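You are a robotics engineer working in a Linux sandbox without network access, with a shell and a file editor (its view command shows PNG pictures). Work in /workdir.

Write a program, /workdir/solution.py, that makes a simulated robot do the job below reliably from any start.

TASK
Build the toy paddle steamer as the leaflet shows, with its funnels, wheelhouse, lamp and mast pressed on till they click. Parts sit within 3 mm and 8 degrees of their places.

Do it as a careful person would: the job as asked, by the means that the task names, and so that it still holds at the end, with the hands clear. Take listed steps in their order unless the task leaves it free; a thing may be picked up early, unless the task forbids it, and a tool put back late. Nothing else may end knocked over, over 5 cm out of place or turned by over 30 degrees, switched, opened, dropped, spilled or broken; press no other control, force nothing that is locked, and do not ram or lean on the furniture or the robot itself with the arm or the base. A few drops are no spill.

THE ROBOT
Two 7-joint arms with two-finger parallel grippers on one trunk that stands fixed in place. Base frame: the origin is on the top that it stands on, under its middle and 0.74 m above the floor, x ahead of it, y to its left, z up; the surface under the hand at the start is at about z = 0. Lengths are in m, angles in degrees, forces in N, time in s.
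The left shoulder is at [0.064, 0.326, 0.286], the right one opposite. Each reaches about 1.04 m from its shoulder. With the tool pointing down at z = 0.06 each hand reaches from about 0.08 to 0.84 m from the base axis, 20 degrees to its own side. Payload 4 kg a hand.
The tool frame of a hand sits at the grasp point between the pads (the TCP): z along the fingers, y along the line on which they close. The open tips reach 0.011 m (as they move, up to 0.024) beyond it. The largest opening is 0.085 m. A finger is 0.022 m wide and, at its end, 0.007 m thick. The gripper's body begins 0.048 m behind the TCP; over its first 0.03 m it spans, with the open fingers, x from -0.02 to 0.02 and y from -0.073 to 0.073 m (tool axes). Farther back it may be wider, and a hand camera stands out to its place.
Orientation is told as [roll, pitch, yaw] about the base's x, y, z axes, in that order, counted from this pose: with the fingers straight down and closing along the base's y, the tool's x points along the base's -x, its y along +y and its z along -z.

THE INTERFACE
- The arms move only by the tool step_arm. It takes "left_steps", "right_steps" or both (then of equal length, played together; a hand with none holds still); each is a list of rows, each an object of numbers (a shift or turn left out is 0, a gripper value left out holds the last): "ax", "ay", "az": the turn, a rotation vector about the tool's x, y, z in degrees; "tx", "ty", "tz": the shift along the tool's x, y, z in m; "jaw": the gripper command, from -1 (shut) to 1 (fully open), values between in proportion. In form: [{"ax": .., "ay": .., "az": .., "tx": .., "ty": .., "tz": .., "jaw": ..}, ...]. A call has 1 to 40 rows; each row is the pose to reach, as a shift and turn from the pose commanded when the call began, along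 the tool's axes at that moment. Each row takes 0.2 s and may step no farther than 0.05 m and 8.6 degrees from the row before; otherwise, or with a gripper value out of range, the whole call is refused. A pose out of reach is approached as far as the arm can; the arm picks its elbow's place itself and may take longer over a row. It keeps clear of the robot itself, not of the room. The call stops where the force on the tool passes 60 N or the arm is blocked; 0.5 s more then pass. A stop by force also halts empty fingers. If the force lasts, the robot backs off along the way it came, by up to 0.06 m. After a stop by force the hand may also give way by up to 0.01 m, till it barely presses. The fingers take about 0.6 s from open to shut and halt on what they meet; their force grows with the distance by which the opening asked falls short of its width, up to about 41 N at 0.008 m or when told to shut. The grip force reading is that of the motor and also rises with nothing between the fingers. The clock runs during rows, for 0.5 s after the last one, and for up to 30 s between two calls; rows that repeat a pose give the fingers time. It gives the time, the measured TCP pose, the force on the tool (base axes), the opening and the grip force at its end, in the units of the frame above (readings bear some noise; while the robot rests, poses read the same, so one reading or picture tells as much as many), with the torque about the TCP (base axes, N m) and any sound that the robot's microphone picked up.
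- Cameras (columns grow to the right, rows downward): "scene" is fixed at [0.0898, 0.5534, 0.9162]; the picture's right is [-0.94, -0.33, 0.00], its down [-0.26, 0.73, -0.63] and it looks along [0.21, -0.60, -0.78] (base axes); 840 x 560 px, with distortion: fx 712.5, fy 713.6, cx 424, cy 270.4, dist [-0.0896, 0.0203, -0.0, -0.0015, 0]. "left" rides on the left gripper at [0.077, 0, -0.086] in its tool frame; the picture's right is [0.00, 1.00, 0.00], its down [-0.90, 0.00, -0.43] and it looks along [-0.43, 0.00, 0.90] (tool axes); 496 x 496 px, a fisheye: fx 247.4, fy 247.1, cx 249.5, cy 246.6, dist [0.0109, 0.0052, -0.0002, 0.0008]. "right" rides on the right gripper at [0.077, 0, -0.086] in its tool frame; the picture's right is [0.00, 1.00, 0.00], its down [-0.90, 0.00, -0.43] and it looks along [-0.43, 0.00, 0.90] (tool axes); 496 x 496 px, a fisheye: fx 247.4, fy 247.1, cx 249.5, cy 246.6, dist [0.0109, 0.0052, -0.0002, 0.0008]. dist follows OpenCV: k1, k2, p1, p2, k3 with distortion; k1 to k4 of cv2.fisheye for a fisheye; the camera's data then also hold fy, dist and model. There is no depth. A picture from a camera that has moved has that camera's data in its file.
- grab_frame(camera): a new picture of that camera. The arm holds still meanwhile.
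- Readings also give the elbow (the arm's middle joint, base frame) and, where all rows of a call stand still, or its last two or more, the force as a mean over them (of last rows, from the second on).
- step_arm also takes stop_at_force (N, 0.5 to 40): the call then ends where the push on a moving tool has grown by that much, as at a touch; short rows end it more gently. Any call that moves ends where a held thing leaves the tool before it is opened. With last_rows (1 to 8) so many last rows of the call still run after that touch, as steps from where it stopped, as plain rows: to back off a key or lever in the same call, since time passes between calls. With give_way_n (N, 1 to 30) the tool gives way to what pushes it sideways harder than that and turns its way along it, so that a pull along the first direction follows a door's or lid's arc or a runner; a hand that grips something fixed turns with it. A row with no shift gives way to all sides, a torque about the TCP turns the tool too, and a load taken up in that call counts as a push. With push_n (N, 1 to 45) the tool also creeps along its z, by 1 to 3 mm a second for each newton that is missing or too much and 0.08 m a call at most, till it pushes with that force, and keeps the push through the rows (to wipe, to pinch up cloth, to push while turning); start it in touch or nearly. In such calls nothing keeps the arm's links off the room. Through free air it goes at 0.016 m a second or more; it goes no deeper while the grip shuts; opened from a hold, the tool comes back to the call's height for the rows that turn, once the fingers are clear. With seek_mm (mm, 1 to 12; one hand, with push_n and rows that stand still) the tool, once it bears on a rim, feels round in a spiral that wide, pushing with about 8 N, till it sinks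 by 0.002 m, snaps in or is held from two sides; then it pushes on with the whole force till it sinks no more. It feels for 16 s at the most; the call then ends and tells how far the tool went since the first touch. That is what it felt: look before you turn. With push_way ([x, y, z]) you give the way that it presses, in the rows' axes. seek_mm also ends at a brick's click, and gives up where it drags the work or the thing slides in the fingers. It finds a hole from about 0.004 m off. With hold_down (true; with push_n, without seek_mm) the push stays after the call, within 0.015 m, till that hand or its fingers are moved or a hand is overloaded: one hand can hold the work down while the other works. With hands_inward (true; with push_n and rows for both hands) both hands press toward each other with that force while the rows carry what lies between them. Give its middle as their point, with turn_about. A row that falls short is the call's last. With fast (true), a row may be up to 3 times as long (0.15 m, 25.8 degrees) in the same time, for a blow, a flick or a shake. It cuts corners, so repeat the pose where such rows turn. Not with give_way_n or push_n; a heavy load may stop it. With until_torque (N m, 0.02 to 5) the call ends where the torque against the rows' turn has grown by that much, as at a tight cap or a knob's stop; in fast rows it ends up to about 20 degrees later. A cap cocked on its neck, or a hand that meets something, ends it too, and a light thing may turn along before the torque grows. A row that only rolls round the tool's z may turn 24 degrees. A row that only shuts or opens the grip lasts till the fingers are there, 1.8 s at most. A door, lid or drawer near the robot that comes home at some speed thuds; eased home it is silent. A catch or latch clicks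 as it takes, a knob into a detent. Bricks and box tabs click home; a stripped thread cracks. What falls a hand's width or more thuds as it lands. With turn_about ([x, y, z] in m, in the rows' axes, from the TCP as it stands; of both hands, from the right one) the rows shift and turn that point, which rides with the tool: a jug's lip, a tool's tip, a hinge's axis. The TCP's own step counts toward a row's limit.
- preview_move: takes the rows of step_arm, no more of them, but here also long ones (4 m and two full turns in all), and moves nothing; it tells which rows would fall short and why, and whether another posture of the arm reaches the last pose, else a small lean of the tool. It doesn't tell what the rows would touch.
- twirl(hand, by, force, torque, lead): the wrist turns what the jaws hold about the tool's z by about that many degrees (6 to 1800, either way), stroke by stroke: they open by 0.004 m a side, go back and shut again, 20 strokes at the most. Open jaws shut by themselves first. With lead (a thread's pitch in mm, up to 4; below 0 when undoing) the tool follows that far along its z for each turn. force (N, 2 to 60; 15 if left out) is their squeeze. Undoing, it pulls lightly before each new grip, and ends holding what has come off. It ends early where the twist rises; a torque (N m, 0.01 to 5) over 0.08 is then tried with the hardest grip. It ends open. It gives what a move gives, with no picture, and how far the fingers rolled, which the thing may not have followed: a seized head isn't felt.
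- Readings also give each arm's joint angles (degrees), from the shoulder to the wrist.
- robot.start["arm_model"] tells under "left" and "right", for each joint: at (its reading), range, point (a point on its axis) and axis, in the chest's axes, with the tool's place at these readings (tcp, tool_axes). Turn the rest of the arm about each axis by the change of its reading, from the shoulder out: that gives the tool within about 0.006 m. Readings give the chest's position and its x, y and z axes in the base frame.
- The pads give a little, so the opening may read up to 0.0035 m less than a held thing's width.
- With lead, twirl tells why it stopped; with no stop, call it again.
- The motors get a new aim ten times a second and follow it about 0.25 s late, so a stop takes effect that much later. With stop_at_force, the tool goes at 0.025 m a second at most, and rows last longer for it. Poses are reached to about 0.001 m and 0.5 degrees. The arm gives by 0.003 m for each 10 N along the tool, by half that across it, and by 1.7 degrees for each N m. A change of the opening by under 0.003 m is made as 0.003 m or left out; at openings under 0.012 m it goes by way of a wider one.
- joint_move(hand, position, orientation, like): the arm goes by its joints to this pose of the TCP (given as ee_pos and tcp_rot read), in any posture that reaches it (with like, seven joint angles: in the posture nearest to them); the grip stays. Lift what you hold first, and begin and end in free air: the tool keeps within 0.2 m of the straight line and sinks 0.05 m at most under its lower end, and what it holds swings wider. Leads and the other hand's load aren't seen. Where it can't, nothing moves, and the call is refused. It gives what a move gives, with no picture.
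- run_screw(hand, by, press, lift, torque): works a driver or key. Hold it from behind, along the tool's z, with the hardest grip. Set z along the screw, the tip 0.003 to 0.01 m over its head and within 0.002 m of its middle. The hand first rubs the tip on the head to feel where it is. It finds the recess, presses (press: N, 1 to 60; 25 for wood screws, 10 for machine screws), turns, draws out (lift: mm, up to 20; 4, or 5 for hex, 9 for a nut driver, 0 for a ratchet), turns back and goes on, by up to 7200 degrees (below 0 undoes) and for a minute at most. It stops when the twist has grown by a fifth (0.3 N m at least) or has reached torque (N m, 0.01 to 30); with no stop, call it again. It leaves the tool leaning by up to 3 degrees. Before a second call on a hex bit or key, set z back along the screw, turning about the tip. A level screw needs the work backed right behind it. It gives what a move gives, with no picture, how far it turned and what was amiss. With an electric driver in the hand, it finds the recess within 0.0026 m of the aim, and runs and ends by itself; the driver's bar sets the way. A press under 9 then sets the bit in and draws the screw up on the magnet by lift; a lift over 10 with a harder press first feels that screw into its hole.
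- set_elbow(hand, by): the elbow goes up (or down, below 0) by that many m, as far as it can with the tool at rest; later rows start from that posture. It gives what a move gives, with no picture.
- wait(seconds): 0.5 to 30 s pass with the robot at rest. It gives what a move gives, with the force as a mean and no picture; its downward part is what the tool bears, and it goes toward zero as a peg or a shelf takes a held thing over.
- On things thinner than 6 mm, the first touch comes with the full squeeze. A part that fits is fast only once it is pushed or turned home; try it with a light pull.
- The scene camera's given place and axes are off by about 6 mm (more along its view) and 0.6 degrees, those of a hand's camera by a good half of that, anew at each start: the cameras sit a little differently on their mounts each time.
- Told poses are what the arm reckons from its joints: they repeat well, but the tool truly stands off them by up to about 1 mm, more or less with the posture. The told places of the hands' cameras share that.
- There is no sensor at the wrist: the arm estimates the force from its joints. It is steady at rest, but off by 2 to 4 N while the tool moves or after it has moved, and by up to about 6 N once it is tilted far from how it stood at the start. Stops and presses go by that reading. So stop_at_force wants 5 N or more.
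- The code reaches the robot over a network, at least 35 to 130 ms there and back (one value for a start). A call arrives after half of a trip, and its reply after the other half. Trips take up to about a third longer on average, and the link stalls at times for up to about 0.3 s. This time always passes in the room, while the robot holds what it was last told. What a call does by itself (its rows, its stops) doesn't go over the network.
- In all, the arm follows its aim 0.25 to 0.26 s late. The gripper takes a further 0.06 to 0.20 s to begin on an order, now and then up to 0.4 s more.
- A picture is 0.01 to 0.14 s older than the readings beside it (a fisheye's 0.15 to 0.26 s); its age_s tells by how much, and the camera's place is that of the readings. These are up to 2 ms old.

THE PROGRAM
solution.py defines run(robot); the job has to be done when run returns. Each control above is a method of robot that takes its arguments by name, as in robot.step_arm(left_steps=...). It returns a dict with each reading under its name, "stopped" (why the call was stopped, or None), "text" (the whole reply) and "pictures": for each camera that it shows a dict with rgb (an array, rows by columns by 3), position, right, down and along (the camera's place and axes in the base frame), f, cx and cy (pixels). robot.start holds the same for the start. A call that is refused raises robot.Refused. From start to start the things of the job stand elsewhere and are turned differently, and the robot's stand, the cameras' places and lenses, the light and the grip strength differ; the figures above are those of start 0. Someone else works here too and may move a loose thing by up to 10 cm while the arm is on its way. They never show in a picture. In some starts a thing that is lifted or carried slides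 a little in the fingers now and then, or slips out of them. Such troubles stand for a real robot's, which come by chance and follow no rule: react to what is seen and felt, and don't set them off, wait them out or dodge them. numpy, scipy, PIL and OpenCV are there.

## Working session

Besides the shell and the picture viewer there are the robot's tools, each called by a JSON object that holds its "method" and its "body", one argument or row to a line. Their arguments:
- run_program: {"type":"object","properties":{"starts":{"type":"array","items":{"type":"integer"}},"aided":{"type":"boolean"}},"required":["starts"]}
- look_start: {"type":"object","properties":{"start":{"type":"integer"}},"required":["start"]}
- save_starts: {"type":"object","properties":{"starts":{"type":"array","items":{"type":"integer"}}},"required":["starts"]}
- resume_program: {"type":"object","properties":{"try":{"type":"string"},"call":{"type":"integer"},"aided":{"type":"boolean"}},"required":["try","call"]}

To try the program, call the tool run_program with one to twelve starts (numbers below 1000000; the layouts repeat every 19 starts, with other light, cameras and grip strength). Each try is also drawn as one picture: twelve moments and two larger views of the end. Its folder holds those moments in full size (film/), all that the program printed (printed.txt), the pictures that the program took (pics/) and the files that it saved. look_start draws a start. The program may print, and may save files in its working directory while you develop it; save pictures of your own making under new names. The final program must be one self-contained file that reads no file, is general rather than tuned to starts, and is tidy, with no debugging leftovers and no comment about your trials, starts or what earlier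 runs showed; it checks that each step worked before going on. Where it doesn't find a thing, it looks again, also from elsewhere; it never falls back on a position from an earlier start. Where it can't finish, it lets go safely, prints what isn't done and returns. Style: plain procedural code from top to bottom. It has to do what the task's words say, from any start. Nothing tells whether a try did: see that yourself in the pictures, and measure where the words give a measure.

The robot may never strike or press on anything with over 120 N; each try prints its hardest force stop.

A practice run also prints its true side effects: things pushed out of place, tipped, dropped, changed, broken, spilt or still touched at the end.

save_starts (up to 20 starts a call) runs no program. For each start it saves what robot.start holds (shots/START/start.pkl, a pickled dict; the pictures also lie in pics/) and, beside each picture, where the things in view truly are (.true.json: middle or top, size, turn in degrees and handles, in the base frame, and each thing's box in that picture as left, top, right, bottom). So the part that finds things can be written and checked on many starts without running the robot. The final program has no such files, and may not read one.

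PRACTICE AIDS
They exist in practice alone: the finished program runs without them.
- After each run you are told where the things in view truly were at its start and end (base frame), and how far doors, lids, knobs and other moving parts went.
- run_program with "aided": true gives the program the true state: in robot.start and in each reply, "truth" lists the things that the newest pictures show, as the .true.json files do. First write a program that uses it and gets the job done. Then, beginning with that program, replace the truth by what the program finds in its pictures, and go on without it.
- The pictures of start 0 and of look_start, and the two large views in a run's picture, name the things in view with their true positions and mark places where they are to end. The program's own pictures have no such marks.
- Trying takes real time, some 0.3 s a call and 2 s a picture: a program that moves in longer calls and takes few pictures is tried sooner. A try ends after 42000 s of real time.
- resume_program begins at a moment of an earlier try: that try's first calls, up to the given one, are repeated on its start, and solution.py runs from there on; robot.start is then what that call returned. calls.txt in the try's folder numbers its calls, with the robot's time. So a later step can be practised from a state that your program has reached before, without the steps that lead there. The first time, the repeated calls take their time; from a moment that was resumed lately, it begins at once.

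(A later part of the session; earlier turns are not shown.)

```bash
cd /workdir && cat src/60*
```

```text
# ---------------------------------------------------------------- finding things

# Hue, its tolerance, and the ranges of saturation and of brightness (the grey board is 1).
PAINTS = {"red": (2, 8, 0.33, 2, 0.4, 9), "orange": (21, 6, 0.45, 2, 0.6, 9), "brown": (22, 8, 0.3, 2, 0, 1.2),
          "tan": (36, 3, 0.4, 0.7, 0.6, 9), "yellow": (47, 5, 0.55, 2, 0.5, 9), "green": (125, 35, 0.25, 2, 0.2, 9),
          "blue": (220, 12, 0.33, 2, 0.4, 9), "grey": (0, 180, 0, 0.08, 0.7, 1.3),
          "pale": (0, 180, 0, 0.3, 0.55, 9), "dark": (0, 180, 0, 0.35, 0, 0.9)}
ROUGHLY = {"white": "pale", "glazed": "pale", "black": "dark"}
TABLE_BRIGHTNESS = 1.7
SCORE = itemgetter("score")


def within(values, low, high, softness):
    return np.clip(np.minimum(values - low, high - values) / softness + 1, 0, 1)


def paint_map(cell, view, paint):
    """How much each pixel looks like a paint, from 0 to 1. Black and white go by what lies behind them."""
    hue, tint, bright = cv2.split(cv2.cvtColor(view["rgb"] / cell["greys"][view["hand"]], cv2.COLOR_RGB2HSV))
    if paint == "glazed":
        return np.maximum(likeness(cell, view, "white"), cv2.dilate(likeness(cell, view, "blue"), None))
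    if paint in PAINTS:
        middle, tolerance, *ranges = PAINTS[paint]
        return (within(wrap(hue - middle), -tolerance, tolerance, 3) * within(tint, *ranges[:2], 0.1)
                * within(bright, *ranges[2:], 0.2))
    pixels = project(view, camera_of(cell, view), apply(cell["board"]["pose"], shape_of("board")["points"]))
    on_board = cv2.fillConvexPoly(np.zeros_like(bright), cv2.convexHull(pixels.round().astype(np.int32)), 1)
    ratio = 100 * bright / cv2.blur(TABLE_BRIGHTNESS - (TABLE_BRIGHTNESS - 1) * cv2.erode(on_board, None), (3, 3))
    plain = np.where((tint < 0.25) & (ratio > 50), ratio, 100).clip(60, 140).astype(np.uint8)
    near, wide = cv2.medianBlur(plain, 61), cv2.medianBlur(plain, 241).astype(np.float32)
    if paint == "black":
        return within(tint * bright, 0, 0.12, 0.08) * within(ratio / near, 0, 0.6, 0.25) * within(tint, 0, 0.3, 0.15)
    contrast = ratio / np.minimum(near, 1.15 * wide)
    return np.where(on_board > 0, within(tint, 0, 0.15, 0.05) * within(contrast, 1.2, 9, 0.12),
                    within(tint, 0, 0.07 + 0.05 * within(contrast, 0, 0.8, 0.1), 0.04) * within(bright, 1, 9, 0.2))


def likeness(cell, view, paint):
    """The paint map, of which each picture keeps the last."""
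    if paint not in view["maps"]:
        view["maps"] = {paint: paint_map(cell, view, paint).astype(np.float32)}
    return view["maps"][paint]


@lru_cache(maxsize=None)
def attitudes(kind):
    """The ways a part can lie: the attitude, the yaw after which it repeats, and how unusual it is."""
    period = 1 if kind in ROUND else 180 if kind in TWO_ENDED else 360
    overturned = {"main deck": 0.15, "upper deck": 0.08, "funnel": 0.08, "lifeboat": 0.08}
    on_back = {"funnel": 0, "wheelhouse": 0, "lamp": 0, "barrel": 0, "funnel top": 0.08, "lifeboat": 0.08, "mast": 0.15}
    on_side = {"saloon": 0.08, "wheelhouse": 0.08}
    ways = ((np.eye(4), period, {kind: 0}), (turn(X, 180), period, overturned), (turn(X, 90), 360, on_side),
            (turn(Y, -90), 180 if kind in REVERSIBLE else 360, on_back), (ON_PENNANT, 360, {"flag": 0.08}))
    return [(attitude, repeat, handicaps[kind]) for attitude, repeat, handicaps in ways if kind in handicaps]


def grid_step(kind):
    return max(2.5 * MM, shape_of(kind)["radius"] / 20)


@lru_cache(maxsize=None)
def templates(kind):
    """For each attitude: the heights that show, its handicap, and a pose and a footprint for each yaw."""
    shape, step, found = shape_of(kind), grid_step(kind), []
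    half = int(shape["radius"] / step) + 4
    for attitude, period, handicap in attitudes(kind):
        skin = apply(attitude, shape["skin"])
        size = np.ptp(skin, axis=0)
        heights = [np.average(skin[:, 2] - skin[:, 2].min(), weights=apply(attitude, shape["normals"])[:, 2].clip(0))]
        if size[2] > 1.2 * size.min():
            heights = size[2] * np.array([0.2, 0.5, 0.8])
        poses = [turn(Z, yaw) @ attitude @ shift(-shape["middle"])
                 for yaw in np.arange(0, period, round(80 * step / shape["radius"]))]
        footprints = []
        for pose in poses:
            inside = np.zeros((2 * half + 1, 2 * half + 1), np.float32)
            for piece in shape["solids"]:
                if piece["paint"] == shape["paint"]:
                    corners = apply(pose, piece["corners"])[:, 1::-1] / step
                    corners -= 0.4 * unit(corners - corners.mean(0))
                    cv2.fillConvexPoly(inside, cv2.convexHull(((corners + half) * 16).astype(np.int32)), 1, 8, 4)
            rim = cv2.dilate(inside, np.ones((7, 7))) - cv2.dilate(inside, np.ones((3, 3)))
            footprints.append(inside / inside.sum() - 0.7 * rim / rim.sum())
        found.append((heights, handicap, poses, footprints))
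    return found


def guesses(cell, views, kind, area):
    """The poses in an area at which a part's footprint matches its paint best."""
    xs, ys = (np.arange(low, high, grid_step(kind)) for low, high in area.T)
    ground = np.stack(np.meshgrid(xs, ys, [0.0], indexing="ij"), -1)[:, :, 0]
    ground[..., 2] = floor_under(cell, ground)
    coarse, sights = ground[1::3, 1::3] + 12 * MM * Z, []
    for view in views:
        camera = camera_of(cell, view)
        seen = in_sight(view, camera, coarse.reshape(-1, 3), cell["things"]).reshape(coarse.shape[:2])
        weight = cv2.resize(seen * (0.3 / length(coarse - camera[:3, 3])) ** 2, (len(ys), len(xs)))
        sights.append((view, camera, weight, likeness(cell, view, shape_of(kind)["paint"])))
    total = sum(weight for _, _, weight, _ in sights) + 0.3
    found, near = [], max(4, int(0.6 * shape_of(kind)["radius"] / grid_step(kind)))
    for heights, handicap, poses, footprints in templates(kind):
        plan = sum(weight * sample(image, project(view, camera, ground + height * Z))
                   for view, camera, weight, image in sights for height in heights) / total / len(heights)
        scores = np.array([cv2.filter2D(plan.astype(np.float32), -1, footprint, borderType=cv2.BORDER_CONSTANT)
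                           for footprint in footprints])
        best = scores.max()
        for _ in range((2 if handicap else 5) * cell["effort"]):
            if scores.max() < max(0.08, 0.45 * best / cell["effort"]):
                break
            _, i, j = np.unravel_index(scores.argmax(), scores.shape)
            patch = np.s_[max(i - near, 0):i + near + 1, max(j - near, 0):j + near + 1]
            local, here = scores[(slice(None), *patch)].reshape(len(scores), -1), []
            for k in np.argsort(-local.max(1)):
                if local[k].max() > 0.65 * local.max() and all(gap(poses[k], other)[1] > 25 for other in here):
                    spot = ground[patch].reshape(-1, 3)[local[k].argmax()]
                    here.append(shift(spot) @ poses[k])
            found += here[:20 if local.max() > 0.8 * best else 6]
            scores[(slice(None), *patch)] = 0
    return found


def evidence(cell, views, thing, paint, keenness, inner_cost=0.3):
    """How well a thing's edges show, how much of a paint lies in and round it, and how much of it is in sight."""
    shape, blockers = shape_of(thing["kind"]), [thing] + [t for t in cell["things"] if t is not thing]
    sums, exposed = np.array([0, 0, 0, 8.0]), 0
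    for view in views:
        camera = view["camera"]
        eye = apply(inverse(thing["pose"]), camera[:3, 3])
        chosen = facing_edges(shape, eye)
        facing = np.sum(shape["normals"] * unit(eye - shape["skin"]), 1) * (shape["skin paints"] == shape["paint"])
        faces = np.flatnonzero(facing > 0.25)[::1 + len(facing) // 500]
        spots = apply(thing["pose"], np.vstack([shape["points"][chosen], shape["skin"][faces]]))
        edges_seen, faces_seen = np.split(in_sight(view, camera, spots, blockers), [len(chosen)])
        if edges_seen.sum() < 4 or not faces_seen.any():
            continue
        exposed = max(exposed, faces_seen.mean())
        points, pixels, normals, sizes = draw_edges(view, camera, shape, thing["pose"], chosen[edges_seen])
        inner = behind_thing(thing, 2 * points - camera[:3, 3], camera[:3, 3], -0.3 * MM)
        miss, clear = find_edges(view, pixels, normals, 2)
        image, outline = likeness(cell, view, paint), sizes * ~inner
        inside = np.average(sample(image, project(view, camera, spots[len(chosen):][faces_seen])),
                            weights=facing[faces][faces_seen])
        sums += [sizes @ (np.minimum(keenness * clear, 1) * np.exp(-(miss / 0.9) ** 2) - inner_cost * inner),
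                 outline.sum() * inside, outline @ sample(image, pixels + 2.5 * normals), outline.sum()]
    return *sums[:3] / sums[3], exposed


def presence(cell, views, thing):
    """How well the pictures bear out a thing where it is expected: about 0 for not at all, 1 for entirely."""
    paint = shape_of(thing["kind"])["paint"]
    edges, inside, _, exposed = evidence(cell, views, thing, ROUGHLY.get(paint, paint), 2.5)
    return edges * min(inside / 0.3, exposed / 0.15, 1)


def intrusion(cell, thing):
    """The share of a thing's surface, or of the layer just under it, that lies inside other things."""
    shape = shape_of(thing["kind"])
    layers = np.array([shape["skin"], shape["skin"] - 3 * MM * shape["normals"]])
    skin = apply(thing["pose"], layers[:, ::1 + len(shape["skin"]) // 150])
    inside = np.zeros(skin.shape[:2], bool)
    for other in cell["things"]:
        reach = shape["radius"] + shape_of(other["kind"])["radius"]
        if other is not thing and length(centre_of(other) - centre_of(thing)) < reach:
            points = apply(inverse(other["pose"]), skin)
            for planes in (piece["planes"] for piece in shape_of(other["kind"])["solids"]):
                inside |= (points @ planes[:, :3].T + planes[:, 3]).max(2) < other.get("halo", 0) - 2 * MM
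    return inside.mean(1).max()


def resemblance(cell, views, thing):
    """Like presence, but stricter, since it has to tell a part from all else on the table.

    The mast's upright sides are mostly in shade, so it need not look white.
    """
    edges, inside, outside, exposed = evidence(cell, views, thing, shape_of(thing["kind"])["paint"], 1)
    if thing["kind"] == "mast":
        score = presence(cell, views, thing) - outside
    else:
        score = (0.7 * edges + 0.5 * (min(inside, 0.75) - outside)) * min(inside / 0.35, exposed / 0.3, 1)
    return score * within(intrusion(cell, thing), 0, 0.12, 0.3)


def lean_of(thing):
    """By how many degrees a part is off lying flat."""
    upward = abs(thing["pose"][2, :3])
    if thing["kind"] in ROUND + ("axle",):
        along = upward[1 if thing["kind"] == "axle" else 2]
        upward = [along, np.sqrt(abs(1 - along ** 2))]
    if thing["kind"] == "flag":
        upward = [upward[2], upward @ ON_PENNANT[2, :3]]
    return np.degrees(np.arccos(min(max(upward), 1)))


def resting_freedom(cell, thing, slack):
    """A part that lies flat can only slide and spin; one that is propped on something can tip too."""
    corners = apply(thing["pose"], shape_of(thing["kind"])["corners"])
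    flat = lean_of(thing) < 1.6 and abs(floor_under(cell, centre_of(thing)) - corners[:, 2].min()) < MM
    pivot = shift(centre_of(thing))
    return freedom([thing], pivot, (slack, slack, 0.02 if flat else 2), (0.01, 0.01, 12) if flat else (8, 8, 12))


def best_views(cell, views, thing, count=3):
    shape = shape_of(thing["kind"])
    points = apply(thing["pose"], shape["skin"][::len(shape["skin"]) // 20])
    others = [other for other in cell["things"] if other is not thing]
    cameras = [camera_of(cell, view) for view in views]
    worth = np.array([np.mean(in_sight(view, camera, points, others) / length(points - camera[:3, 3]))
                      for view, camera in zip(views, cameras)])
    return [views[i] for i in np.argsort(-worth)[:count] if worth[i] > 0.4 * worth.max()]


def try_pose(cell, views, kind, pose):
    """Fit a part from a pose at which it may rest, and score the outcome."""
    thing = {"kind": kind, "pose": pose}
    thing["views"] = best_views(cell, views, thing)
    reaches = (10, 6, 4) if shape_of(kind)["radius"] > 0.05 else (5, 3)
    fit(cell, thing["views"], [resting_freedom(cell, thing, 4)], reaches)
    resting = rest(cell, kind, thing["pose"])
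    if lean_of(thing) < 4 and gap(resting, thing["pose"])[0] < 4 * MM:
        thing["pose"] = resting
    fit(cell, thing["views"], [resting_freedom(cell, thing, 2)], (2.5, 2))
    thing["score"] = resemblance(cell, thing["views"], thing)
    return thing


@lru_cache(maxsize=None)
def upsides(kind):
    """The directions, in a part's frame, that can point up when it lies still, and how unusual each is."""
    ways = [(*(attitude @ same)[2, :3], odd) for attitude, _, odd in attitudes(kind) for same in symmetries(kind)]
    return np.array(ways)[:, :3], np.array(ways)[:, 3]


def oddness(cell, thing):
    """How much it speaks against a pose that the part lies in an unusual way, leans, floats or has sunk in."""
    ups, odd = upsides(thing["kind"])
    askew = np.degrees(np.arccos((ups @ thing["pose"][2, :3]).clip(-1, 1)))
    afloat = gap(rest(cell, thing["kind"], thing["pose"]), thing["pose"])[0]
    return np.min(odd + 0.003 * (askew - 35).clip(0)) + 0.003 * lean_of(thing) + 25 * max(0, afloat - 1.5 * MM)


def variant(cell, thing, dice):
    """Another pose to try: the first guess jogged, or on uneven ground the fitted pose tipped or on another side."""
    kind, shape, luck = thing["kind"], shape_of(thing["kind"]), dice.random()
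    twist = dice.normal(size=6) * [4 * MM, 4 * MM, 0, 0.14, 0.14, 0.16]
    outline = 1.25 * apply(thing["pose"], shape["cloud"]) - 0.25 * centre_of(thing)
    if luck < 0.5 or np.ptp(floor_under(cell, outline)) < MM:
        guess = nudge(twist * [1, 1, 0, 0, 0, 1], apply(thing["guess"], shape["middle"])) @ thing["guess"]
        return settle(cell, kind, guess), guess
    if luck < 0.75:
        return rest(cell, kind, nudge(twist, centre_of(thing)) @ thing["pose"]), thing["guess"]
    quarters = Rotation.create_group("O").as_rotvec()[dice.integers(24)]
    return rest(cell, kind, thing["pose"] @ nudge(np.r_[0 * Z, quarters], shape["solids"][0]["middle"])), thing["guess"]


def search(cell, views, kind, area=WORKSPACE):
    """The likeliest place of a part that is not among the known things, with its score."""
    cell = dict(cell, things=[{"halo": MM, **thing} for thing in cell["things"]])
    rivals, dice = [], np.random.default_rng(0)

    def attempt(pose, guess):
        thing = dict(try_pose(cell, views, kind, pose), guess=guess)
        thing["score"] -= oddness(cell, thing)
        alike = [other for other in rivals if length(centre_of(other) - centre_of(thing)) < 10 * MM
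                 and gap(nearest_twin(kind, other["pose"], thing["pose"]), thing["pose"])[1] < 20]
        rivals[:] = sorted([other for other in rivals if not among(other, alike)] + [max(alike + [thing], key=SCORE)],
                           key=SCORE, reverse=True)

    on_pegs = [cell["board"]["pose"] @ shift(x * MM, y * MM, 0) for x, y in BOARD_PEGS if kind == "mast"]
    for guess in guesses(cell, views, kind, area) + on_pegs:
        attempt(settle(cell, kind, guess), guess)
    for count in range(200):
        if not rivals or rivals[0]["score"] < 0.2 or count > max(30, 700 * (1.02 - rivals[0]["score"])):
            break
        close = [thing for thing in rivals[:16] if thing["score"] > 0.55 * rivals[0]["score"]]
        attempt(*variant(cell, close[int(dice.random() ** 2 * len(close))], dice))
    return rivals[0] if rivals else {"kind": kind, "score": 0}


def look_alikes(kind, pose):
    """A pose, and those that are half a turn from it about an axis of the part's main piece."""
    middle = shape_of(kind)["solids"][0]["middle"]
    return [pose @ nudge(np.r_[0 * Z, np.pi * axis], middle) for axis in (0 * Z, Z, X, Y)]


def right_way_round(cell, views, thing):
    """A deck's outline doesn't tell which way round it is. Turn its pose if its pegs show better another way."""
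    if thing["kind"] in DECKS:
        poses, paint = look_alikes(thing["kind"], thing["pose"]), shape_of(thing["kind"])["paint"]
        scores = [evidence(cell, views, dict(thing, pose=pose), paint, 2.5, 0.13)[0] for pose in poses]
        if max(scores) > scores[0] + 0.015:
            thing["pose"] = poses[np.argmax(scores)]


def cover_paints(cell, views, things, spreads):
    """Try moves of some things together, ever smaller ones, for that by which they cover most of their paints."""
    dice, pivot, sights = np.random.default_rng(cell["effort"]), centre_of(things[0]), []
    for thing, view in product(things, views):
        shape, camera = shape_of(thing["kind"]), camera_of(cell, view)
        skin, normals = apply(thing["pose"], shape["skin"]), shape["normals"] @ thing["pose"][:3, :3].T
        bare = np.flatnonzero(shape["skin paints"] == shape["paint"])[::len(skin) // 160]
        for other in things:
            bare = bare if other is thing else bare[~behind_thing(other, skin[bare], camera[:3, 3], MM)]
        if len(bare):
            sights.append((view, camera, likeness(cell, view, shape["paint"]) - 0.4, skin[bare], normals[bare]))
    moves = [np.eye(4)] * 100
    for share in np.geomspace(1, 0.015, 14):
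        moves += [nudge(share * dice.normal(size=6) * spreads, apply(move, pivot)) @ move for move in moves * 15]
        transposed, covered = np.transpose(moves, (0, 2, 1))[..., :3], np.zeros(len(moves))
        for view, camera, image, skin, normals in sights:
            points = skin @ transposed[:, :3] + transposed[:, 3:]
            facing = np.sum(normals @ transposed[:, :3] * unit(camera[:3, 3] - points), 2).clip(0)
            covered += np.sum(facing * sample(image, project(view, camera, points)), 1)
        moves = [moves[i] for i in np.argsort(-covered)[:20]]
    return moves[0]


def search_propped(cell, views, best):
    """A part that has fallen can lean on other things at any angle, so tumble it about to better the best find.

    A small part is tried where that find is, and a big one wherever its paint shows.
    """
    kind, shape, found = best["kind"], shape_of(best["kind"]), [best]
    if kind in BIG:
        spots = {tuple(np.round(apply(guess, shape["middle"])[:2] / 0.06) * 0.06)
                 for guess in guesses(cell, views, kind, WORKSPACE)}
        centres = [np.r_[spot, height] for spot, height in product(sorted(spots), (0.025, 0.05, 0.08, 0.11))]
    else:
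        centres = [centre_of(best) + height * MM * Z for height in (0, 4, 8) if best["score"] > 0.3]
    spreads = np.repeat((0.03 if kind in BIG else 0.008, 2), 3)
    for centre in centres:
        thing = {"kind": kind, "pose": shift(centre - shape["middle"])}
        tumble = cover_paints(cell, best_views(cell, views, thing, 8), [thing], spreads)
        for pose in look_alikes(kind, tumble @ thing["pose"]):
            found.append(try_pose(cell, views, kind, pose))
            found[-1]["score"] -= 0.1 * (kind in SMALL)
    return max(found, key=SCORE)


def balance_colours(cell, views):
    """Take each camera's grey from the dull middle tones under it, which are mostly the board's."""
    for hand in HANDS:
        colours = np.vstack([view["rgb"][80:290:3, 80:420:3].reshape(-1, 3) for view in views if view["hand"] == hand])
        grey = np.median(colours[colours.min(1) > 0.65 * colours.max(1)], 0)
        for _ in range(3):
            ratios = colours / grey
            grey = np.median(colours[(ratios.min(1) > 0.9 * ratios.max(1)) & (abs(ratios[:, 1] - 1) < 0.35)], 0)
        cell["greys"][hand] = grey


def find_board(cell, views):
    bare = dict(cell, board=None)
    guess = rest(bare, "board", guesses(bare, views, "board", WORKSPACE)[0])
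    guess = guess @ turn(Z, 180 * (guess[0, 0] < 0))
    tries = [{"kind": "board", "pose": shift(x, y, 0) @ guess @ turn(Z, yaw)}
             for x, y, yaw in product((-0.015, 0, 0.015), (-0.02, 0, 0.02), (-1, 1))]
    for board in tries:
        fit(bare, views, [freedom([board], board["pose"], (15, 15, 0), (0, 0, 4))], (10, 7, 4, 2, 2))
    return max(tries, key=lambda board: board["matched"])


def find_leaflet(cell, views):
    """The leaflet is the stretch of paper white that leans back behind the board's far side."""
    foot = cell["board"]["pose"] @ shift((BOARD[0] + 35) * MM, 0, 0)
    ys, shares = np.meshgrid(np.arange(-0.5, 0.5, 2 * MM), np.linspace(0.03, 0.4, 25))
    face = apply(foot, np.stack([0.142 * shares, ys, 0.27 * shares], -1))
    votes = 0
    for view in views:
        camera = camera_of(cell, view)
        seen = in_sight(view, camera, face.reshape(-1, 3), cell["things"]).reshape(ys.shape)
        votes += (seen * (sample(likeness(cell, view, "white"), project(view, camera, face)) - 0.4)).sum(0)
    leaflet = {"kind": "leaflet", "pose": foot @ shift(0, ys[0, np.convolve(votes, np.ones(209), "same").argmax()], 0)}
    fit(cell, views, [freedom([leaflet], leaflet["pose"], (3, 3, 0), (0, 0, 0.3))], (4, 3, 2))
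    return dict(leaflet, halo=5 * MM)
```

```bash
cd /workdir && cat dev/lg.sh; echo; cat dev/at.py; echo; cat dev/rp.py; echo; cat dev/wrap.py; ls pics | head -50; ls runs/039_start156 runs/039_start156/film
```

```text
# lg.sh run step lines [skip]
awk "/STEP $2 /,0" /workdir/runs/$1/log.txt | grep -v " press \| take \|raise_elbow\|look_across\|set_fingers\| rise \|forget mast\|line_up\| down \|set_down [0-9]" | grep -v "\(travel\|park\).*el[0-9]*$" | sed 's/[0-9]*s\/[0-9]* //; s/ el[0-9]*//; s/  */ /g' | cut -c1-190 | tail -n +${4:-1} | head -$3

# at.py run:x:y:z:half[:from:to] ... : best recent pictures of a spot
exec(open('/workdir/dev/rp.py').read())
ims=[]
for a in sys.argv[1:]:
    run,*q=a.split(':');q=list(map(float,q));c=np.array(q[:3])*MM;T=Tape(run,0)
    ks=[k for k in sorted(T.pics) if q[4]<=k<=q[5]] if len(q)>4 else sorted(T.pics)[-16:]
    vs=[T.view(k) for k in ks];P=c+np.random.default_rng(0).uniform(-1,1,(40,3))*q[3]*MM*[.6,.6,.1];got=[]
    for _ in range(4):
        v=max(vs,key=lambda v:in_sight(v,v['told'],P,[]).mean()/length(v['told'][:3,3]-c)*min([1]+[angle(v['told'][:3,3]-c,g['told'][:3,3]-c)/45 for g in got]));got.append(v)
        ims.append(zoom(v,v['told'],c,q[3]*MM,340,run[-3:]+' '+str(v['call'])))
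sheet(ims,4,'pics/a.png')

exec(open('/workdir/dev/lib.py').read());exec(open('/workdir/dev/wrap.py').read());OFFLINE=True;UNTIL=99;time.sleep=lambda s:0
class Refused(Exception): pass
class Tape:
    Refused=Refused
    def __init__(s,run,n=0):
        s.dir=glob.glob(f'/workdir/runs/{run}')[0];s.rec=pickle.load(open(s.dir+'/rec.pkl','rb'));s.n=n;s.start=s.reading(n)
        fs=[f for f in sorted(glob.glob(s.dir+'/pics/*.png'),key=lambda f:int(f.split('/')[-1].split('_')[0])) if '/000_' not in f];ks=sorted(k for k in s.rec if s.rec[k][0]=='grab_frame')
        s.pics=dict(zip(ks,fs)) if min(s.rec)==1 else dict(zip(ks[::-1],fs[::-1]))
    def reading(s,n):
        for k in range(n,0,-1):
            if k in s.rec and not isinstance(s.rec[k][1],str) and 'clock' in s.rec[k][1] and 'left_ee_pos' in s.rec[k][1]: return s.rec[k][1]
        return pickle.load(open(s.dir+'/start.pkl','rb'))
    def reply(s,n):
        out=s.rec[n][1]
        if isinstance(out,str): raise Refused(out)
        return dict(out,pictures={c:dict(p,rgb=cv2.imread(s.pics[n])[...,::-1]) for c,p in out['pictures'].items()})
    def view(s,n):
        (h,p),=s.reply(n)['pictures'].items();return dict(view_of(p,h,s.reading(n)),call=n)
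    def cell(s,n): return undump(open(f'{s.dir}/cell{n}.pkl','rb').read(),Spy(s,n),s.pics)
    def __getattr__(s,name):
        def f(**k):
            s.n+=1
            if s.n not in s.rec or s.rec[s.n][0]!=name or s.n>STOP: print('tape ends',s.n,name);raise SystemExit
            return s.reply(s.n)
        return f
STOP=9999
def replay(run,n,stop):
    global STOP;STOP=stop;T=Tape(run,n);cell=T.cell(n)
    try:
        while 1:
            if not do_step(cell,len(cell['boat'])): break
    except SystemExit: pass
    return T,cell
def pic(cell,v,t,half=None,n=400,things=None,c=None):
    cam=v.get('camera',camera_of(cell,v))
    return zoom(v,cam,centre_of(t) if c is None else c,half or shape_of(t['kind'])['radius']*1.3,n,v.get('call',''),[edge_points(v,cam,q,cell['things']+[t]) for q in ([t] if things is None else things)])
def raw(v): return np.clip(v['rgb']*1.15,0,255).astype('uint8')
import re
def first(run):
    T=Tape(run,0);n=min(int(re.findall(r'cell(\d+)',f)[0]) for f in glob.glob(T.dir+'/cell*.pkl'));p,T.pics=T.pics,{};c=T.cell(n);T.pics=p
    return T,c,[T.view(k) for k in sorted(p) if k<=n][-12:]
def surveyed(run,step,k=0):
    """cell at a step's start, less the step's part, and the views of its k-th new survey"""
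    b=[b for b in open(f'/workdir/runs/{run}/log.txt').read().split('STEP ')[1:] if int(b.split()[0])==step][0]
    n=int(re.findall(r'call (\d+)',b)[0]);T=Tape(run,n);cell=T.cell(n);m=int(re.findall(r'\n +(\d+) ',b.split('!survey_again')[k+1])[0])
    ks=[q for q in sorted(T.pics) if q>m][:12];cell['reading']=T.reading(ks[-1]);cell['aims']={h:pose_of(cell,h) for h in HANDS}
    ts=loose_parts(cell,[STEPS[step][0]])
    if ts: cell.update(without(cell,min(ts,key=lambda t:gap(t['pose'],place_of(cell,step))[0])))
    return T,cell,[T.view(q) for q in ks]
def brief(t): return f"{t['kind']} {t['score']:.2f}"+(f" {np.round(centre_of(t)*1e3).astype(int)} up{angle(t['pose'][:3,2],Z):.0f} yaw{heading(t['pose'][:3,0]):.0f}" if 'pose' in t else '')



# ======== development wrapper
import resource,time,pickle,base64,io,sys,traceback
np.set_printoptions(precision=1,suppress=True,linewidth=200)
T0=time.time()
def say(*a):
    if OFFLINE: print(*a,flush=True)
    else:
        with open('log.txt','a') as f: print(*a,file=f)
class Spy:
    def __init__(s,r,n=0): s.r=r;s.n=n;s.start=r.start;s.Refused=r.Refused;s.rec={}
    def __getattr__(s,name):
        def f(**k):
            try: out=getattr(s.r,name)(**k)
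            except s.Refused as e:
                s.n+=1;s.rec[s.n]=(name,str(e));say('   ',s.n,name,'REFUSED',str(e)[:200]);raise
            s.n+=1;s.rec[s.n]=(name,dict(out,pictures={c:{a:b for a,b in p.items() if a!='rgb'} for c,p in out.get('pictures',{}).items()}))
            if name=='grab_frame' or (name=='wait' and not out.get('heard')): return out
            h=k.get('hand') or ('left' if 'left_steps' in k else 'right');rows=k.get(h+'_steps',[])
            if name=='preview_move': say('   ',s.n,out['text'][:200]);return out
            P=tool_pose(out,h);fr=[x.name for x in traceback.extract_stack()[:-1] if x.name not in('move','<lambda>','w','command')][-1]
            extra={a:str(b)[:110] for a,b in out.items() if not a.startswith(('left_','right_','left joints','right joints','chest','text','clock','pictures','truth','stopped in','head pan','stops so far')) and b is not None}
            say('   ',s.n,f"{out['clock']:.0f}s/{time.time()-T0:.0f}",h[0],fr,len(rows),P[:3,3]*1e3,'F',np.round(out[h+'_wrist_force']),f"w{out[h+'_gripper_width']*1e3:.1f}",f"el{length(posture(h,P)[1]-out[h+'_elbow'])*1e3:.0f}",*([extra] if extra else []))
            return out
        return f
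class Pk(pickle.Pickler):
    def persistent_id(s,o):
        if isinstance(o,Spy): return 'robot'
        if isinstance(o,dict) and 'rgb' in o and 'told' in o: return {k:v for k,v in o.items() if k not in('rgb','maps')}
def dump(o,f):
    with open(f,'wb') as g: Pk(g).dump(o)
def undump(data,robot,pics=None):
    class U(pickle.Unpickler):
        def persistent_load(s,p):
            if p=='robot': return robot
            im=cv2.imread(pics[p['call']]) if pics and p['call'] in pics else None
            return dict(p,maps={},rgb=cv2.GaussianBlur(im[...,::-1].astype(np.float32),(0,0),0.6) if im is not None else None)
    cell=U(io.BytesIO(data)).load()
    for t in cell['things']:
        if 'views' in t: t['views']=[v for v in t['views'] if v['rgb'] is not None]
    cell.setdefault('effort',1);cell.setdefault('last held',{})
    return cell
def after(name,g,before=None):
    if name not in globals(): return
    f=globals()[name]
    def w(*a,**k):
        st=before(*a,**k) if before else time.process_time();out=f(*a,**k);g(st,out,*a,**k);return out
    globals()[name]=w
def rel(a,b): d=inverse(a)@b;return f"{d[:3,3]*1e3} {np.degrees(rotation_between(np.eye(4),d))}"
after('look',lambda st,out,cell,h:out.update(call=cell['robot'].n))
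after('plan_move',lambda st,p,cell,t,*a,**k:say('  plan',t['kind'],p and (round(float(p['cost']),2),p['hand'],round(p['opening']*1e3),round(angle(p['pick'][:3,2],-Z)),round(angle(p['place'][:3,2],-Z))),f'{time.process_time()-st:.1f}s'))
after('look_closely',lambda st,ok,cell,t,*a,**k:say('  close',cell['robot'].n,ok,round(t['score'],2),centre_of(t)*1e3,'moved',rel(st,nearest_twin(t['kind'],t['pose'],st))),lambda cell,t,*a,**k:t['pose'])
def _off(cell,t):
    n=cell.get('step',0)
    return 'off '+rel(nearest_twin(t['kind'],place_of(cell,n),t['pose']),t['pose']) if n and t['kind']==STEPS[n][0] else ''
after('measure_in_hand',lambda st,ok,cell,t,*a,**k:say('  held',ok,round(t['score'],2),'m',round(cell.get('match',0),2),'hull',rel(st[0],cell['boat'][0]['pose']),'slid',rel(st[2],t['pose']@inverse(st[1])@st[2]),_off(cell,t)),lambda cell,t,*a,**k:(cell['boat'][0]['pose'],t['pose'],pose_of(cell,t['hand'])@shift(0,0,.018)))
after('inspect',lambda st,ok,cell,t,step,*a,**k:say('  seen',t['kind'],ok,in_place(cell,t,step),round(t['score'],2),'hull',rel(st,cell['boat'][0]['pose']),_off(dict(cell,step=step),t)),lambda cell,*a,**k:cell['boat'][0]['pose'])
after('right_way_round',lambda st,out,cell,v,t:st is t['pose'] or say('  !turned',t['kind'],rel(st,t['pose'])),lambda cell,v,t:t['pose'])
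after('way_out',lambda st,w,cell,t,*a:w[2]>.99 or say('  !way',t['kind'],w*100))
after('track_boat',lambda st,s,cell,*a:cell.update(match=s))
after('lower_onto_peg',lambda st,out,*a,**k:say(f'  short {out:.1f}'))
for _n in ('forget','set_down','press_with_fingertips','lay_over','draw_out'): after(_n,lambda *a,**k:None,lambda cell,t,*a,_n=_n,**k:say('  !'+_n,t['kind']))
for _n in ('survey_again','start_afresh'): after(_n,lambda *a,**k:None,lambda *a,_n=_n,**k:say('  !'+_n))
after('find_missing',lambda st,out,cell,*a,**k:say('  found',f'{time.process_time()-st[1]:.0f}s','; '.join(f"{t['kind']} {t['score']:.2f} {np.round(centre_of(t)*1e3).astype(int)} {angle(t['pose'][:3,2],Z):.0f}" for t in cell['things'] if not among(t,st[0]))),lambda cell,*a,**k:(list(cell['things']),time.process_time()))
after('true_up',lambda st,out,cell,h,step:say('  aside',(inverse(cell['boat'][0]['pose'])@place_of(cell,step))[:2,3]*1e3,'yaws',[round(float(heading(cell['boat'][i]['pose'][:3,0])),1) for i in (0,2,4)]))
after('axle_offset',lambda st,out,cell:say(f'  axle offset {out*1e3:.1f}',cell['robot'].n))
after('centre_axle',lambda *a:None,lambda cell:_step(cell,0))
def _step(cell,step,*a,**k):
    cell['step']=step;say('STEP',step,STEPS[step][0],'call',cell['robot'].n,'MB',resource.getrusage(0).ru_maxrss//1024)
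    if not OFFLINE: dump(cell,f"cell{cell['robot'].n}.pkl");pickle.dump(cell['robot'].rec,open('rec.pkl','wb'))
    if step>=UNTIL: raise SystemExit
after('do_step',lambda *a,**k:None,_step)
DROPS=0;ALWAYS=set()
_move=move
def move(cell,hand,corners,*a,**k):
    held=held_by(cell,hand)
    if DROPS and held and sys._getframe(1).f_code.co_name=='travel' and sys._getframe(2).f_code.co_name=='line_up':
        if 'dice' not in cell:
            cell['dice']=np.random.default_rng(int(abs(cell['boat'][0]['pose'][0,3])*1e9)%10**6);cell['drops']=set(cell['dice'].choice(np.arange(1,18),DROPS,replace=False).tolist())|ALWAYS;say('  !drops',cell['drops'])
        if cell['step'] in cell['drops']:
            cell['drops'].remove(cell['step']);n=max(1,int(len(corners)*cell['dice'].uniform(.15,1.1)));_move(cell,hand,corners[:n]);say('  !DROP',held[0]['kind'],centre_of(held[0])*1e3)
            _move(cell,hand,[cell['aims'][hand]],opening=held[0]['width']+.012);return False
    return _move(cell,hand,corners,*a,**k)
_run,_survey=run,survey
def survey(cell,*a):
    if not STATE: return _survey(cell,*a)
    cell.update(undump(base64.b64decode(STATE),cell['robot'],PICS),reading=cell['reading'],aims=cell['aims'])
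    exec(PATCH)
    return True
def run(robot):
    spy=Spy(robot,CALL)
    if not OFFLINE: pickle.dump({k:v for k,v in robot.start.items() if k!='pictures'},open('start.pkl','wb'))
    try: _run(spy)
    except SystemExit: pass
    finally:
        if not OFFLINE: pickle.dump(spy.rec,open('rec.pkl','wb'))
PATCH='';OFFLINE=False;PICS=None
a.png
b.png
det0.png
det1.png
det10.png
det11.png
det12.png
det13.png
det14.png
det15.png
det16.png
det17.png
det18.png
det2.png
det3.png
det4.png
det5.png
det6.png
det7.png
det8.png
det9.png
leaf.png
m1.png
runs/039_start156:
calls.txt
cell104.pkl
cell126.pkl
cell193.pkl
cell224.pkl
cell296.pkl
cell318.pkl
cell38.pkl
cell429.pkl
cell450.pkl
cell472.pkl
cell587.pkl
cell60.pkl
cell608.pkl
cell632.pkl
cell653.pkl
cell751.pkl
cell82.pkl
cell825.pkl
film
film.png
log.txt
pics
printed.txt
rec.pkl
solution.py
start.pkl

runs/039_start156/film:
00_0s.png
01_34s.png
02_118s.png
03_209s.png
04_303s.png
05_449s.png
06_625s.png
07_900s.png
08_1170s.png
09_1489s.png
10_1780s.png
11_2061s.png
```

View /workdir/pics/leaf.png

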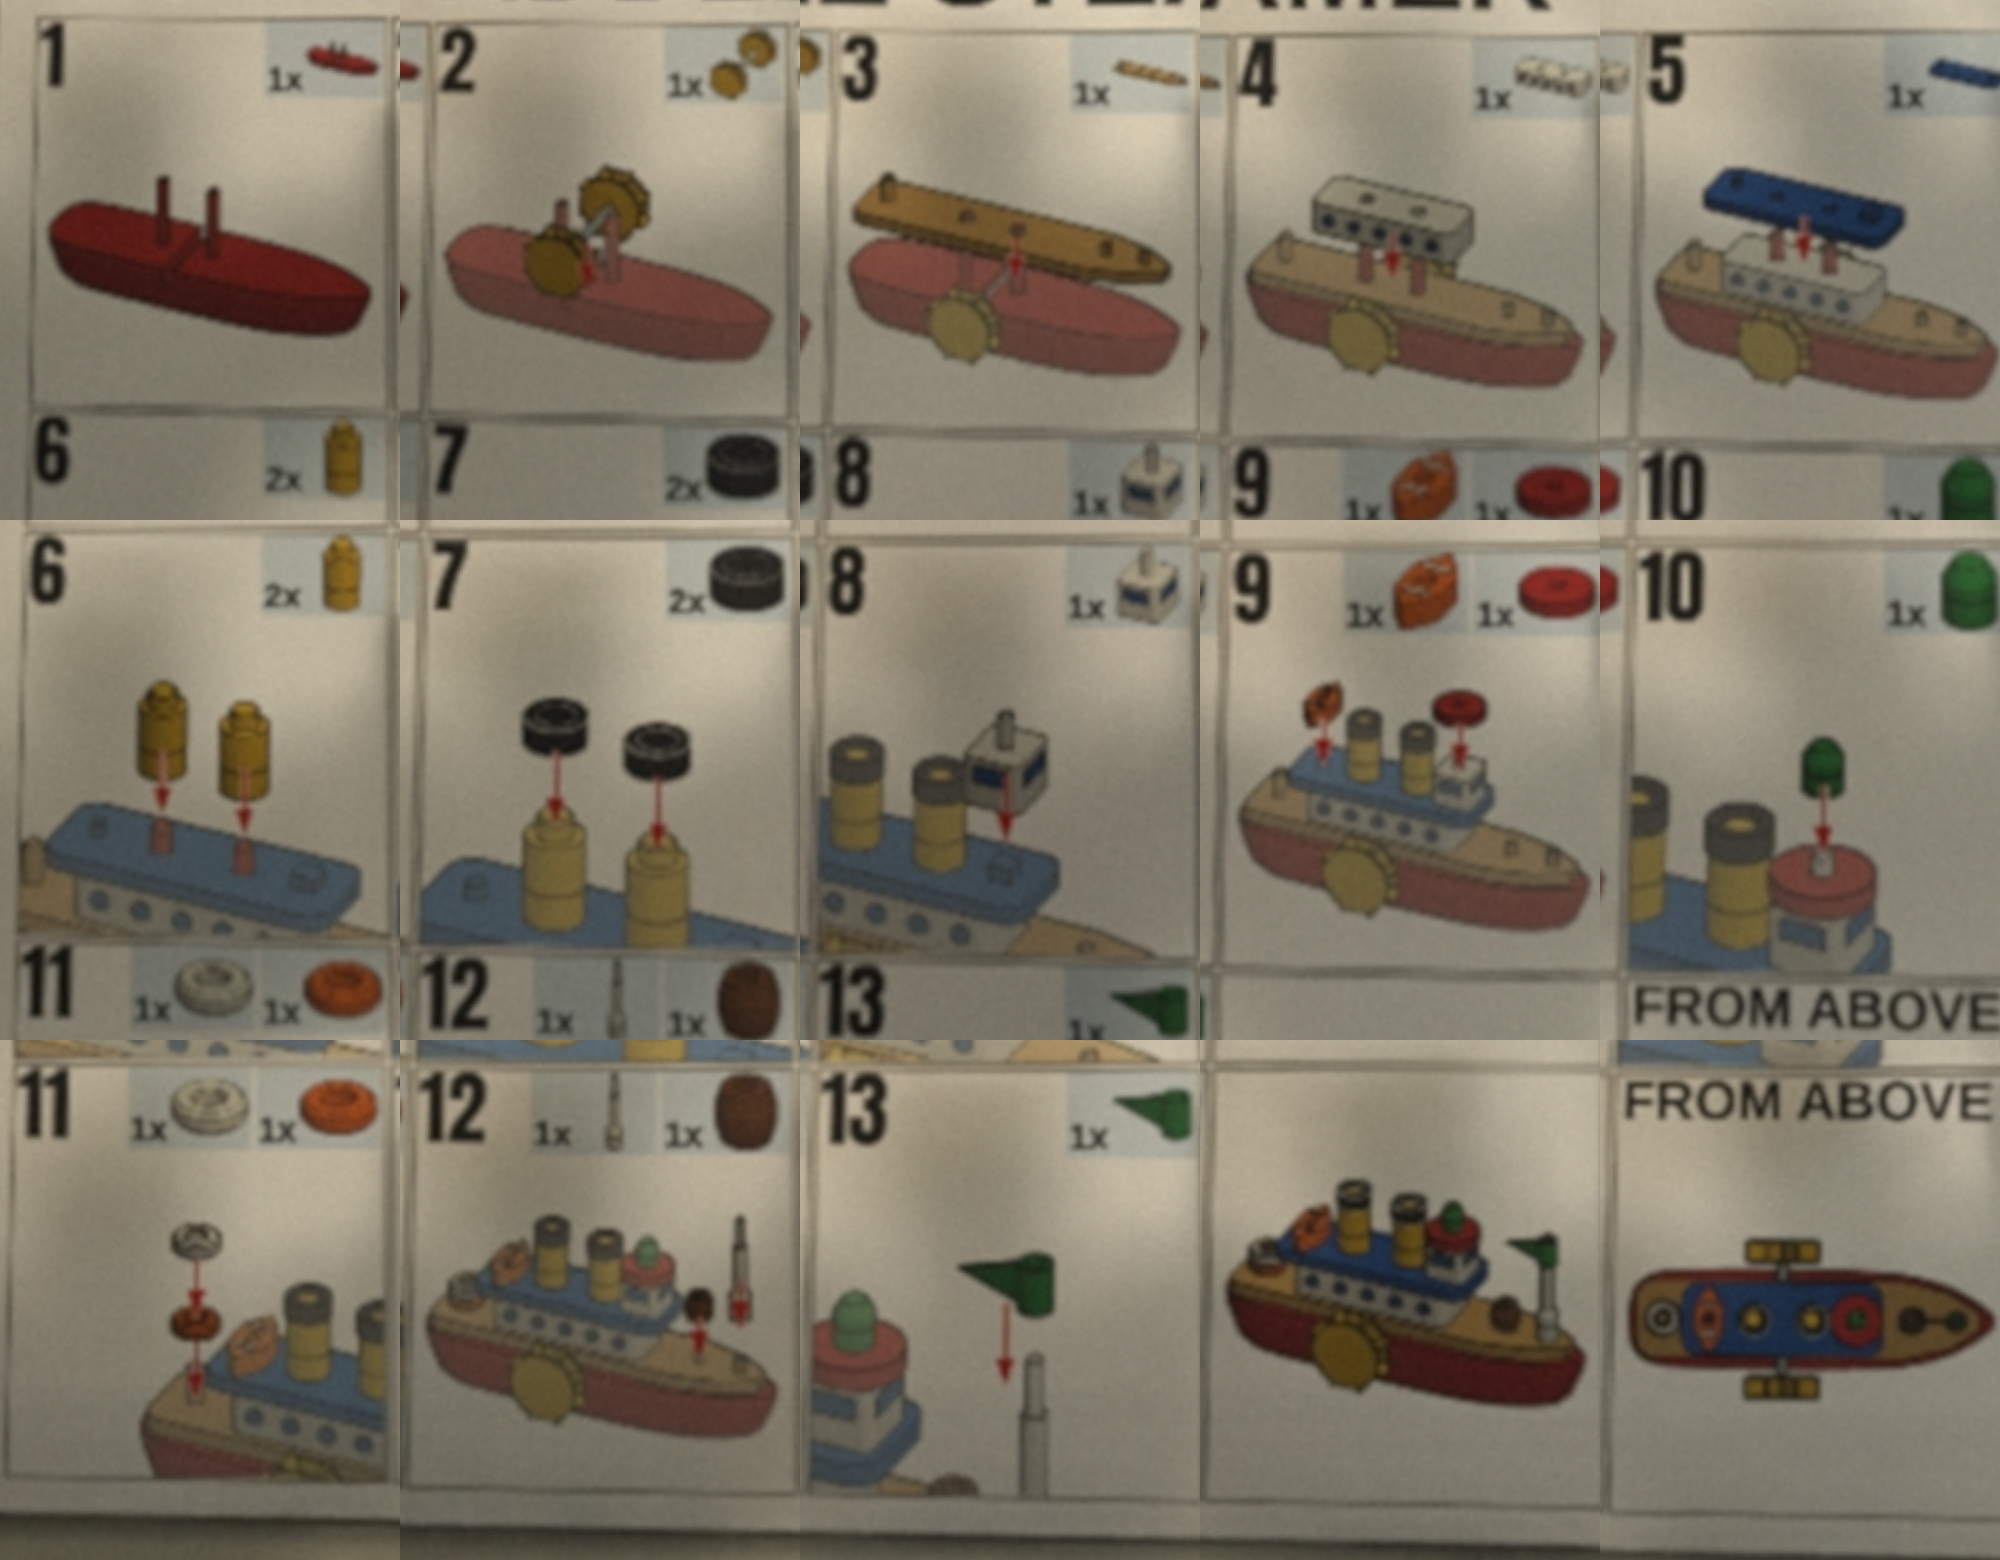

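```bash
cd /workdir && bash dev/lg.sh 039_start156 9 60 | grep -v None; python - <<'E'
import json,glob
for s in range(19):
    fs=glob.glob(f'/workdir/shots/{s}/pics/*scene*.true.json')
    if not fs: continue
    d=json.load(open(fs[0]))
    L=d if isinstance(d,list) else d.get('things',d)
    for t in L:
        if 'wheelhouse' in str(t.get('name')) and 'roof' not in str(t.get('name')): print(s,t)
E
```

```text
STEP 9 wheelhouse call 318 MB 325
 plan wheelhouse (5.01, 'right', 46, 53, 38) 0.3s
 close 322 True 1.21 [342.5 311.5 24. ] moved [ 0. 0.8 -0.7] [-0.1 -0. 0. ]
 plan wheelhouse (4.55, 'right', 46, 53, 38) 0.1s
 !DROP wheelhouse [366.9 -24.5 194.8]
 329 r travel 1 [366.9 -35.5 204.7] F [-2. 1. 0.] w46.1 {'heard': 'thud'}
 !way wheelhouse [-18.5 -3.1 98.2]
 331 r let_go 4 [356.9 -37.3 253.6] F [-2. -1. 1.] w51.3
 !forget wheelhouse
 !survey_again
 found 0s 
 found 130s wheelhouse 0.69 [ 525 -116 30] 89; mast 0.73 [ 456 -282 50] 0
 plan wheelhouse (3.33, 'left', 42, 30, 23) 0.5s
 !way wheelhouse [-18.2 -28.4 94.1]
 close 375 True 0.84 [ 523.7 -115.1 31. ] moved [ 0.4 0.7 -2. ] [ 0. -0. -0.9]
 plan wheelhouse (2.7, 'left', 42, 30, 23) 0.3s
 !way wheelhouse [-17.4 -27.2 94.7]
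 !set_down wheelhouse
 384 l let_go 4 [367.4 260.9 98.6] F [ 1. -3. -2.] w35.1
 plan wheelhouse (5.07, 'left', 42, 30, 60) 1.2s
 close 387 True 1.2 [364.9 248.6 26. ] moved [-0.2 -0. 0.8] [0. 0.2 0. ]
 plan wheelhouse (4.57, 'left', 42, 30, 60) 1.1s
 !set_down wheelhouse
 396 l let_go 4 [365.3 261.7 97.9] F [-1. -4. -2.] w34.8
 plan wheelhouse (1.51, 'left', 46, 8, 8) 0.2s
 close 400 True 0.99 [364.8 248.7 31.1] moved [-0.6 -0.1 -0. ] [ 0. 0. -0.]
 plan wheelhouse (1.02, 'left', 46, 8, 8) 0.2s
 held True 1.25 m 0.62 hull [-1.1 -0.8 0. ] [-0. -0. -0.] slid [-0. 0.9 0.3] [-0.1 0.1 0.2] off [ 1.5 -0.1 15.9] [-0.2 0. -0.3]
 short 2.3
 425 l let_go 4 [355.4 -63.1 174. ] F [ 2. 0. -2.] w38.9
 seen wheelhouse True True 1.25 hull [0.1 0.1 0. ] [ 0. -0. 0.1] off [0.7 0.1 1. ] [ 0.1 -0. -0.6]
STEP 10 roof call 429 MB 341
 plan roof (4.13, 'left', 51, 30, 30) 6.7s
 close 432 True 1.03 [225.4 338.9 13.5] moved [-0.6 0.3 -0. ] [ 0. -0. -0.]
 plan roof (3.65, 'left', 51, 30, 30) 5.4s
 held True 1.12 m 0.7 hull [0.8 0.2 0. ] [-0. -0. 0.1] slid [-0. -0.3 0.6] [-0.1 0.1 0.4] off [ 1.1 0.4 26.1] [-0.2 -0.1 0. ]
 short 0.0
 446 l let_go 4 [356. -58.3 195.3] F [-0. -2. -2.] w44.7
 seen roof True True 0.92 hull [ 0.2 -0. 0. ] [-0. -0. -0.] off [ 0.5 -0.1 0. ] [-0.1 0.6 0. ]
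STEP 11 lifeboat call 450 MB 341
 plan lifeboat (2.27, 'right', 62, 15, 15) 1.3s
 close 454 True 1.01 [ 255.5 -156.1 15.5] moved [ 0. -0.3 -0. ] [-0. -0. 0.3]
 plan lifeboat (1.78, 'right', 62, 15, 15) 0.6s
 held True 1.2 m 0.6 hull [-0.4 0.9 -0. ] [ 0. -0. 0.2] slid [ 0.5 -0.4 0.6] [ 0.2 1. -0.4] off [ 0.2 0.4 18.4] [ 0. -1.2 0. ]
 short 0.4
 468 r let_go 4 [356.2 49.1 169.9] F [-2. 1. -1.] w55.7
 seen lifeboat True True 1.31 hull [-0.2 0.2 0. ] [ 0. -0. 0.1] off [-0.2 -0.1 0.1] [-0.2 0.1 -0.2]
STEP 12 lamp call 472 MB 341
 plan lamp (1.82, 'left', 28, 15, 15) 1.7s
 !way lamp [ 7.8 24.7 96.6]
 close 475 True 0.85 [555.1 266.9 8. ] moved [-0. -0.4 -1. ] [-0.8 -0. 0. ]
0 {'name': 'boat wheelhouse', 'centre': [0.434, 0.238, 0.024], 'size': [0.03, 0.034, 0.044], 'yaw': -168.0, 'tilt': 90, 'foot_top_z': [0.009, 0.039], 'box': [229, 438, 267, 472]}
1 {'name': 'boat wheelhouse', 'centre': [0.384, 0.203, 0.024], 'size': [0.03, 0.034, 0.044], 'yaw': 99.0, 'tilt': 90, 'foot_top_z': [0.009, 0.039], 'box': [368, 323, 385, 342]}
2 {'name': 'boat wheelhouse', 'centre': [0.391, 0.248, 0.024], 'size': [0.03, 0.034, 0.044], 'yaw': -141.0, 'tilt': 90, 'foot_top_z': [0.009, 0.039], 'box': [258, 341, 292, 372]}
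3 {'name': 'boat wheelhouse', 'centre': [0.59, 0.245, 0.015], 'size': [0.03, 0.034, 0.044], 'yaw': -16.0, 'tilt': 90, 'foot_top_z': [0.0, 0.03], 'box': [166, 264, 188, 278]}
4 {'name': 'boat wheelhouse', 'centre': [0.342, 0.311, 0.024], 'size': [0.03, 0.034, 0.044], 'yaw': -155.0, 'tilt': 90, 'foot_top_z': [0.009, 0.039], 'box': [209, 221, 234, 245]}
5 {'name': 'boat wheelhouse', 'centre': [0.133, 0.274, 0.019], 'size': [0.03, 0.034, 0.044], 'yaw': -180.0, 'tilt': 98, 'foot_top_z': [-0.003, 0.04], 'box': [238, 347, 267, 377]}
6 {'name': 'boat wheelhouse', 'centre': [0.287, 0.364, 0.015], 'size': [0.03, 0.034, 0.044], 'yaw': 102.0, 'tilt': 117, 'foot_top_z': [-0.008, 0.039], 'box': [199, 196, 226, 221]}
7 {'name': 'boat wheelhouse', 'centre': [0.487, 0.166, 0.024], 'size': [0.03, 0.034, 0.044], 'yaw': 108.0, 'tilt': 90, 'foot_top_z': [0.009, 0.039]}
8 {'name': 'boat wheelhouse', 'centre': [0.335, 0.229, 0.024], 'size': [0.03, 0.034, 0.044], 'yaw': 76.0, 'tilt': 90, 'foot_top_z': [0.009, 0.039], 'box': [356, 323, 382, 349]}
9 {'name': 'boat wheelhouse', 'centre': [0.36, 0.247, 0.024], 'size': [0.03, 0.034, 0.044], 'yaw': 149.0, 'tilt': 90, 'foot_top_z': [0.009, 0.039], 'box': [259, 204, 289, 236]}
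10 {'name': 'boat wheelhouse', 'centre': [0.559, 0.291, 0.015], 'size': [0.03, 0.034, 0.044], 'yaw': -58.0, 'tilt': 90, 'foot_top_z': [0.0, 0.03], 'box': [211, 106, 242, 137]}
11 {'name': 'boat wheelhouse', 'centre': [0.347, 0.21, 0.024], 'size': [0.03, 0.034, 0.044], 'yaw': 136.0, 'tilt': 90, 'foot_top_z': [0.009, 0.039], 'box': [381, 251, 396, 266]}
12 {'name': 'boat wheelhouse', 'centre': [0.202, 0.345, 0.024], 'size': [0.03, 0.034, 0.044], 'yaw': 96.0, 'tilt': 90, 'foot_top_z': [0.009, 0.039], 'box': [240, 257, 255, 275]}
13 {'name': 'boat wheelhouse', 'centre': [0.355, 0.259, 0.024], 'size': [0.03, 0.034, 0.044], 'yaw': 162.0, 'tilt': 90, 'foot_top_z': [0.009, 0.039], 'box': [348, 238, 366, 255]}
14 {'name': 'boat wheelhouse', 'centre': [0.419, 0.297, 0.024], 'size': [0.03, 0.034, 0.044], 'yaw': -144.0, 'tilt': 90, 'foot_top_z': [0.009, 0.039], 'box': [224, 200, 252, 227]}
15 {'name': 'boat wheelhouse', 'centre': [0.175, 0.317, 0.024], 'size': [0.03, 0.034, 0.044], 'yaw': 79.0, 'tilt': 90, 'foot_top_z': [0.009, 0.039]}
16 {'name': 'boat wheelhouse', 'centre': [0.445, 0.255, 0.024], 'size': [0.03, 0.034, 0.044], 'yaw': -2.0, 'tilt': 90, 'foot_top_z': [0.009, 0.039], 'box': [297, 165, 316, 188]}
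17 {'name': 'boat wheelhouse', 'centre': [0.341, 0.234, 0.024], 'size': [0.03, 0.034, 0.044], 'yaw': -12.0, 'tilt': 90, 'foot_top_z': [0.009, 0.039], 'box': [363, 323, 381, 342]}
18 {'name': 'boat wheelhouse', 'centre': [0.291, 0.227, 0.024], 'size': [0.03, 0.034, 0.044], 'yaw': -119.0, 'tilt': 90, 'foot_top_z': [0.009, 0.039], 'box': [318, 338, 348, 366]}
```

```bash
cd /workdir && export OMP_NUM_THREADS=1 && python dev/at.py 039_start156:342:311:24:40:319:323 039_start156:524:-115:31:45:340:376 039_start156:365:249:26:40:385:388 039_start156:365:249:31:40:397:401 039_start156:355:-62:125:50:405:428
```

```text
(no output)
```

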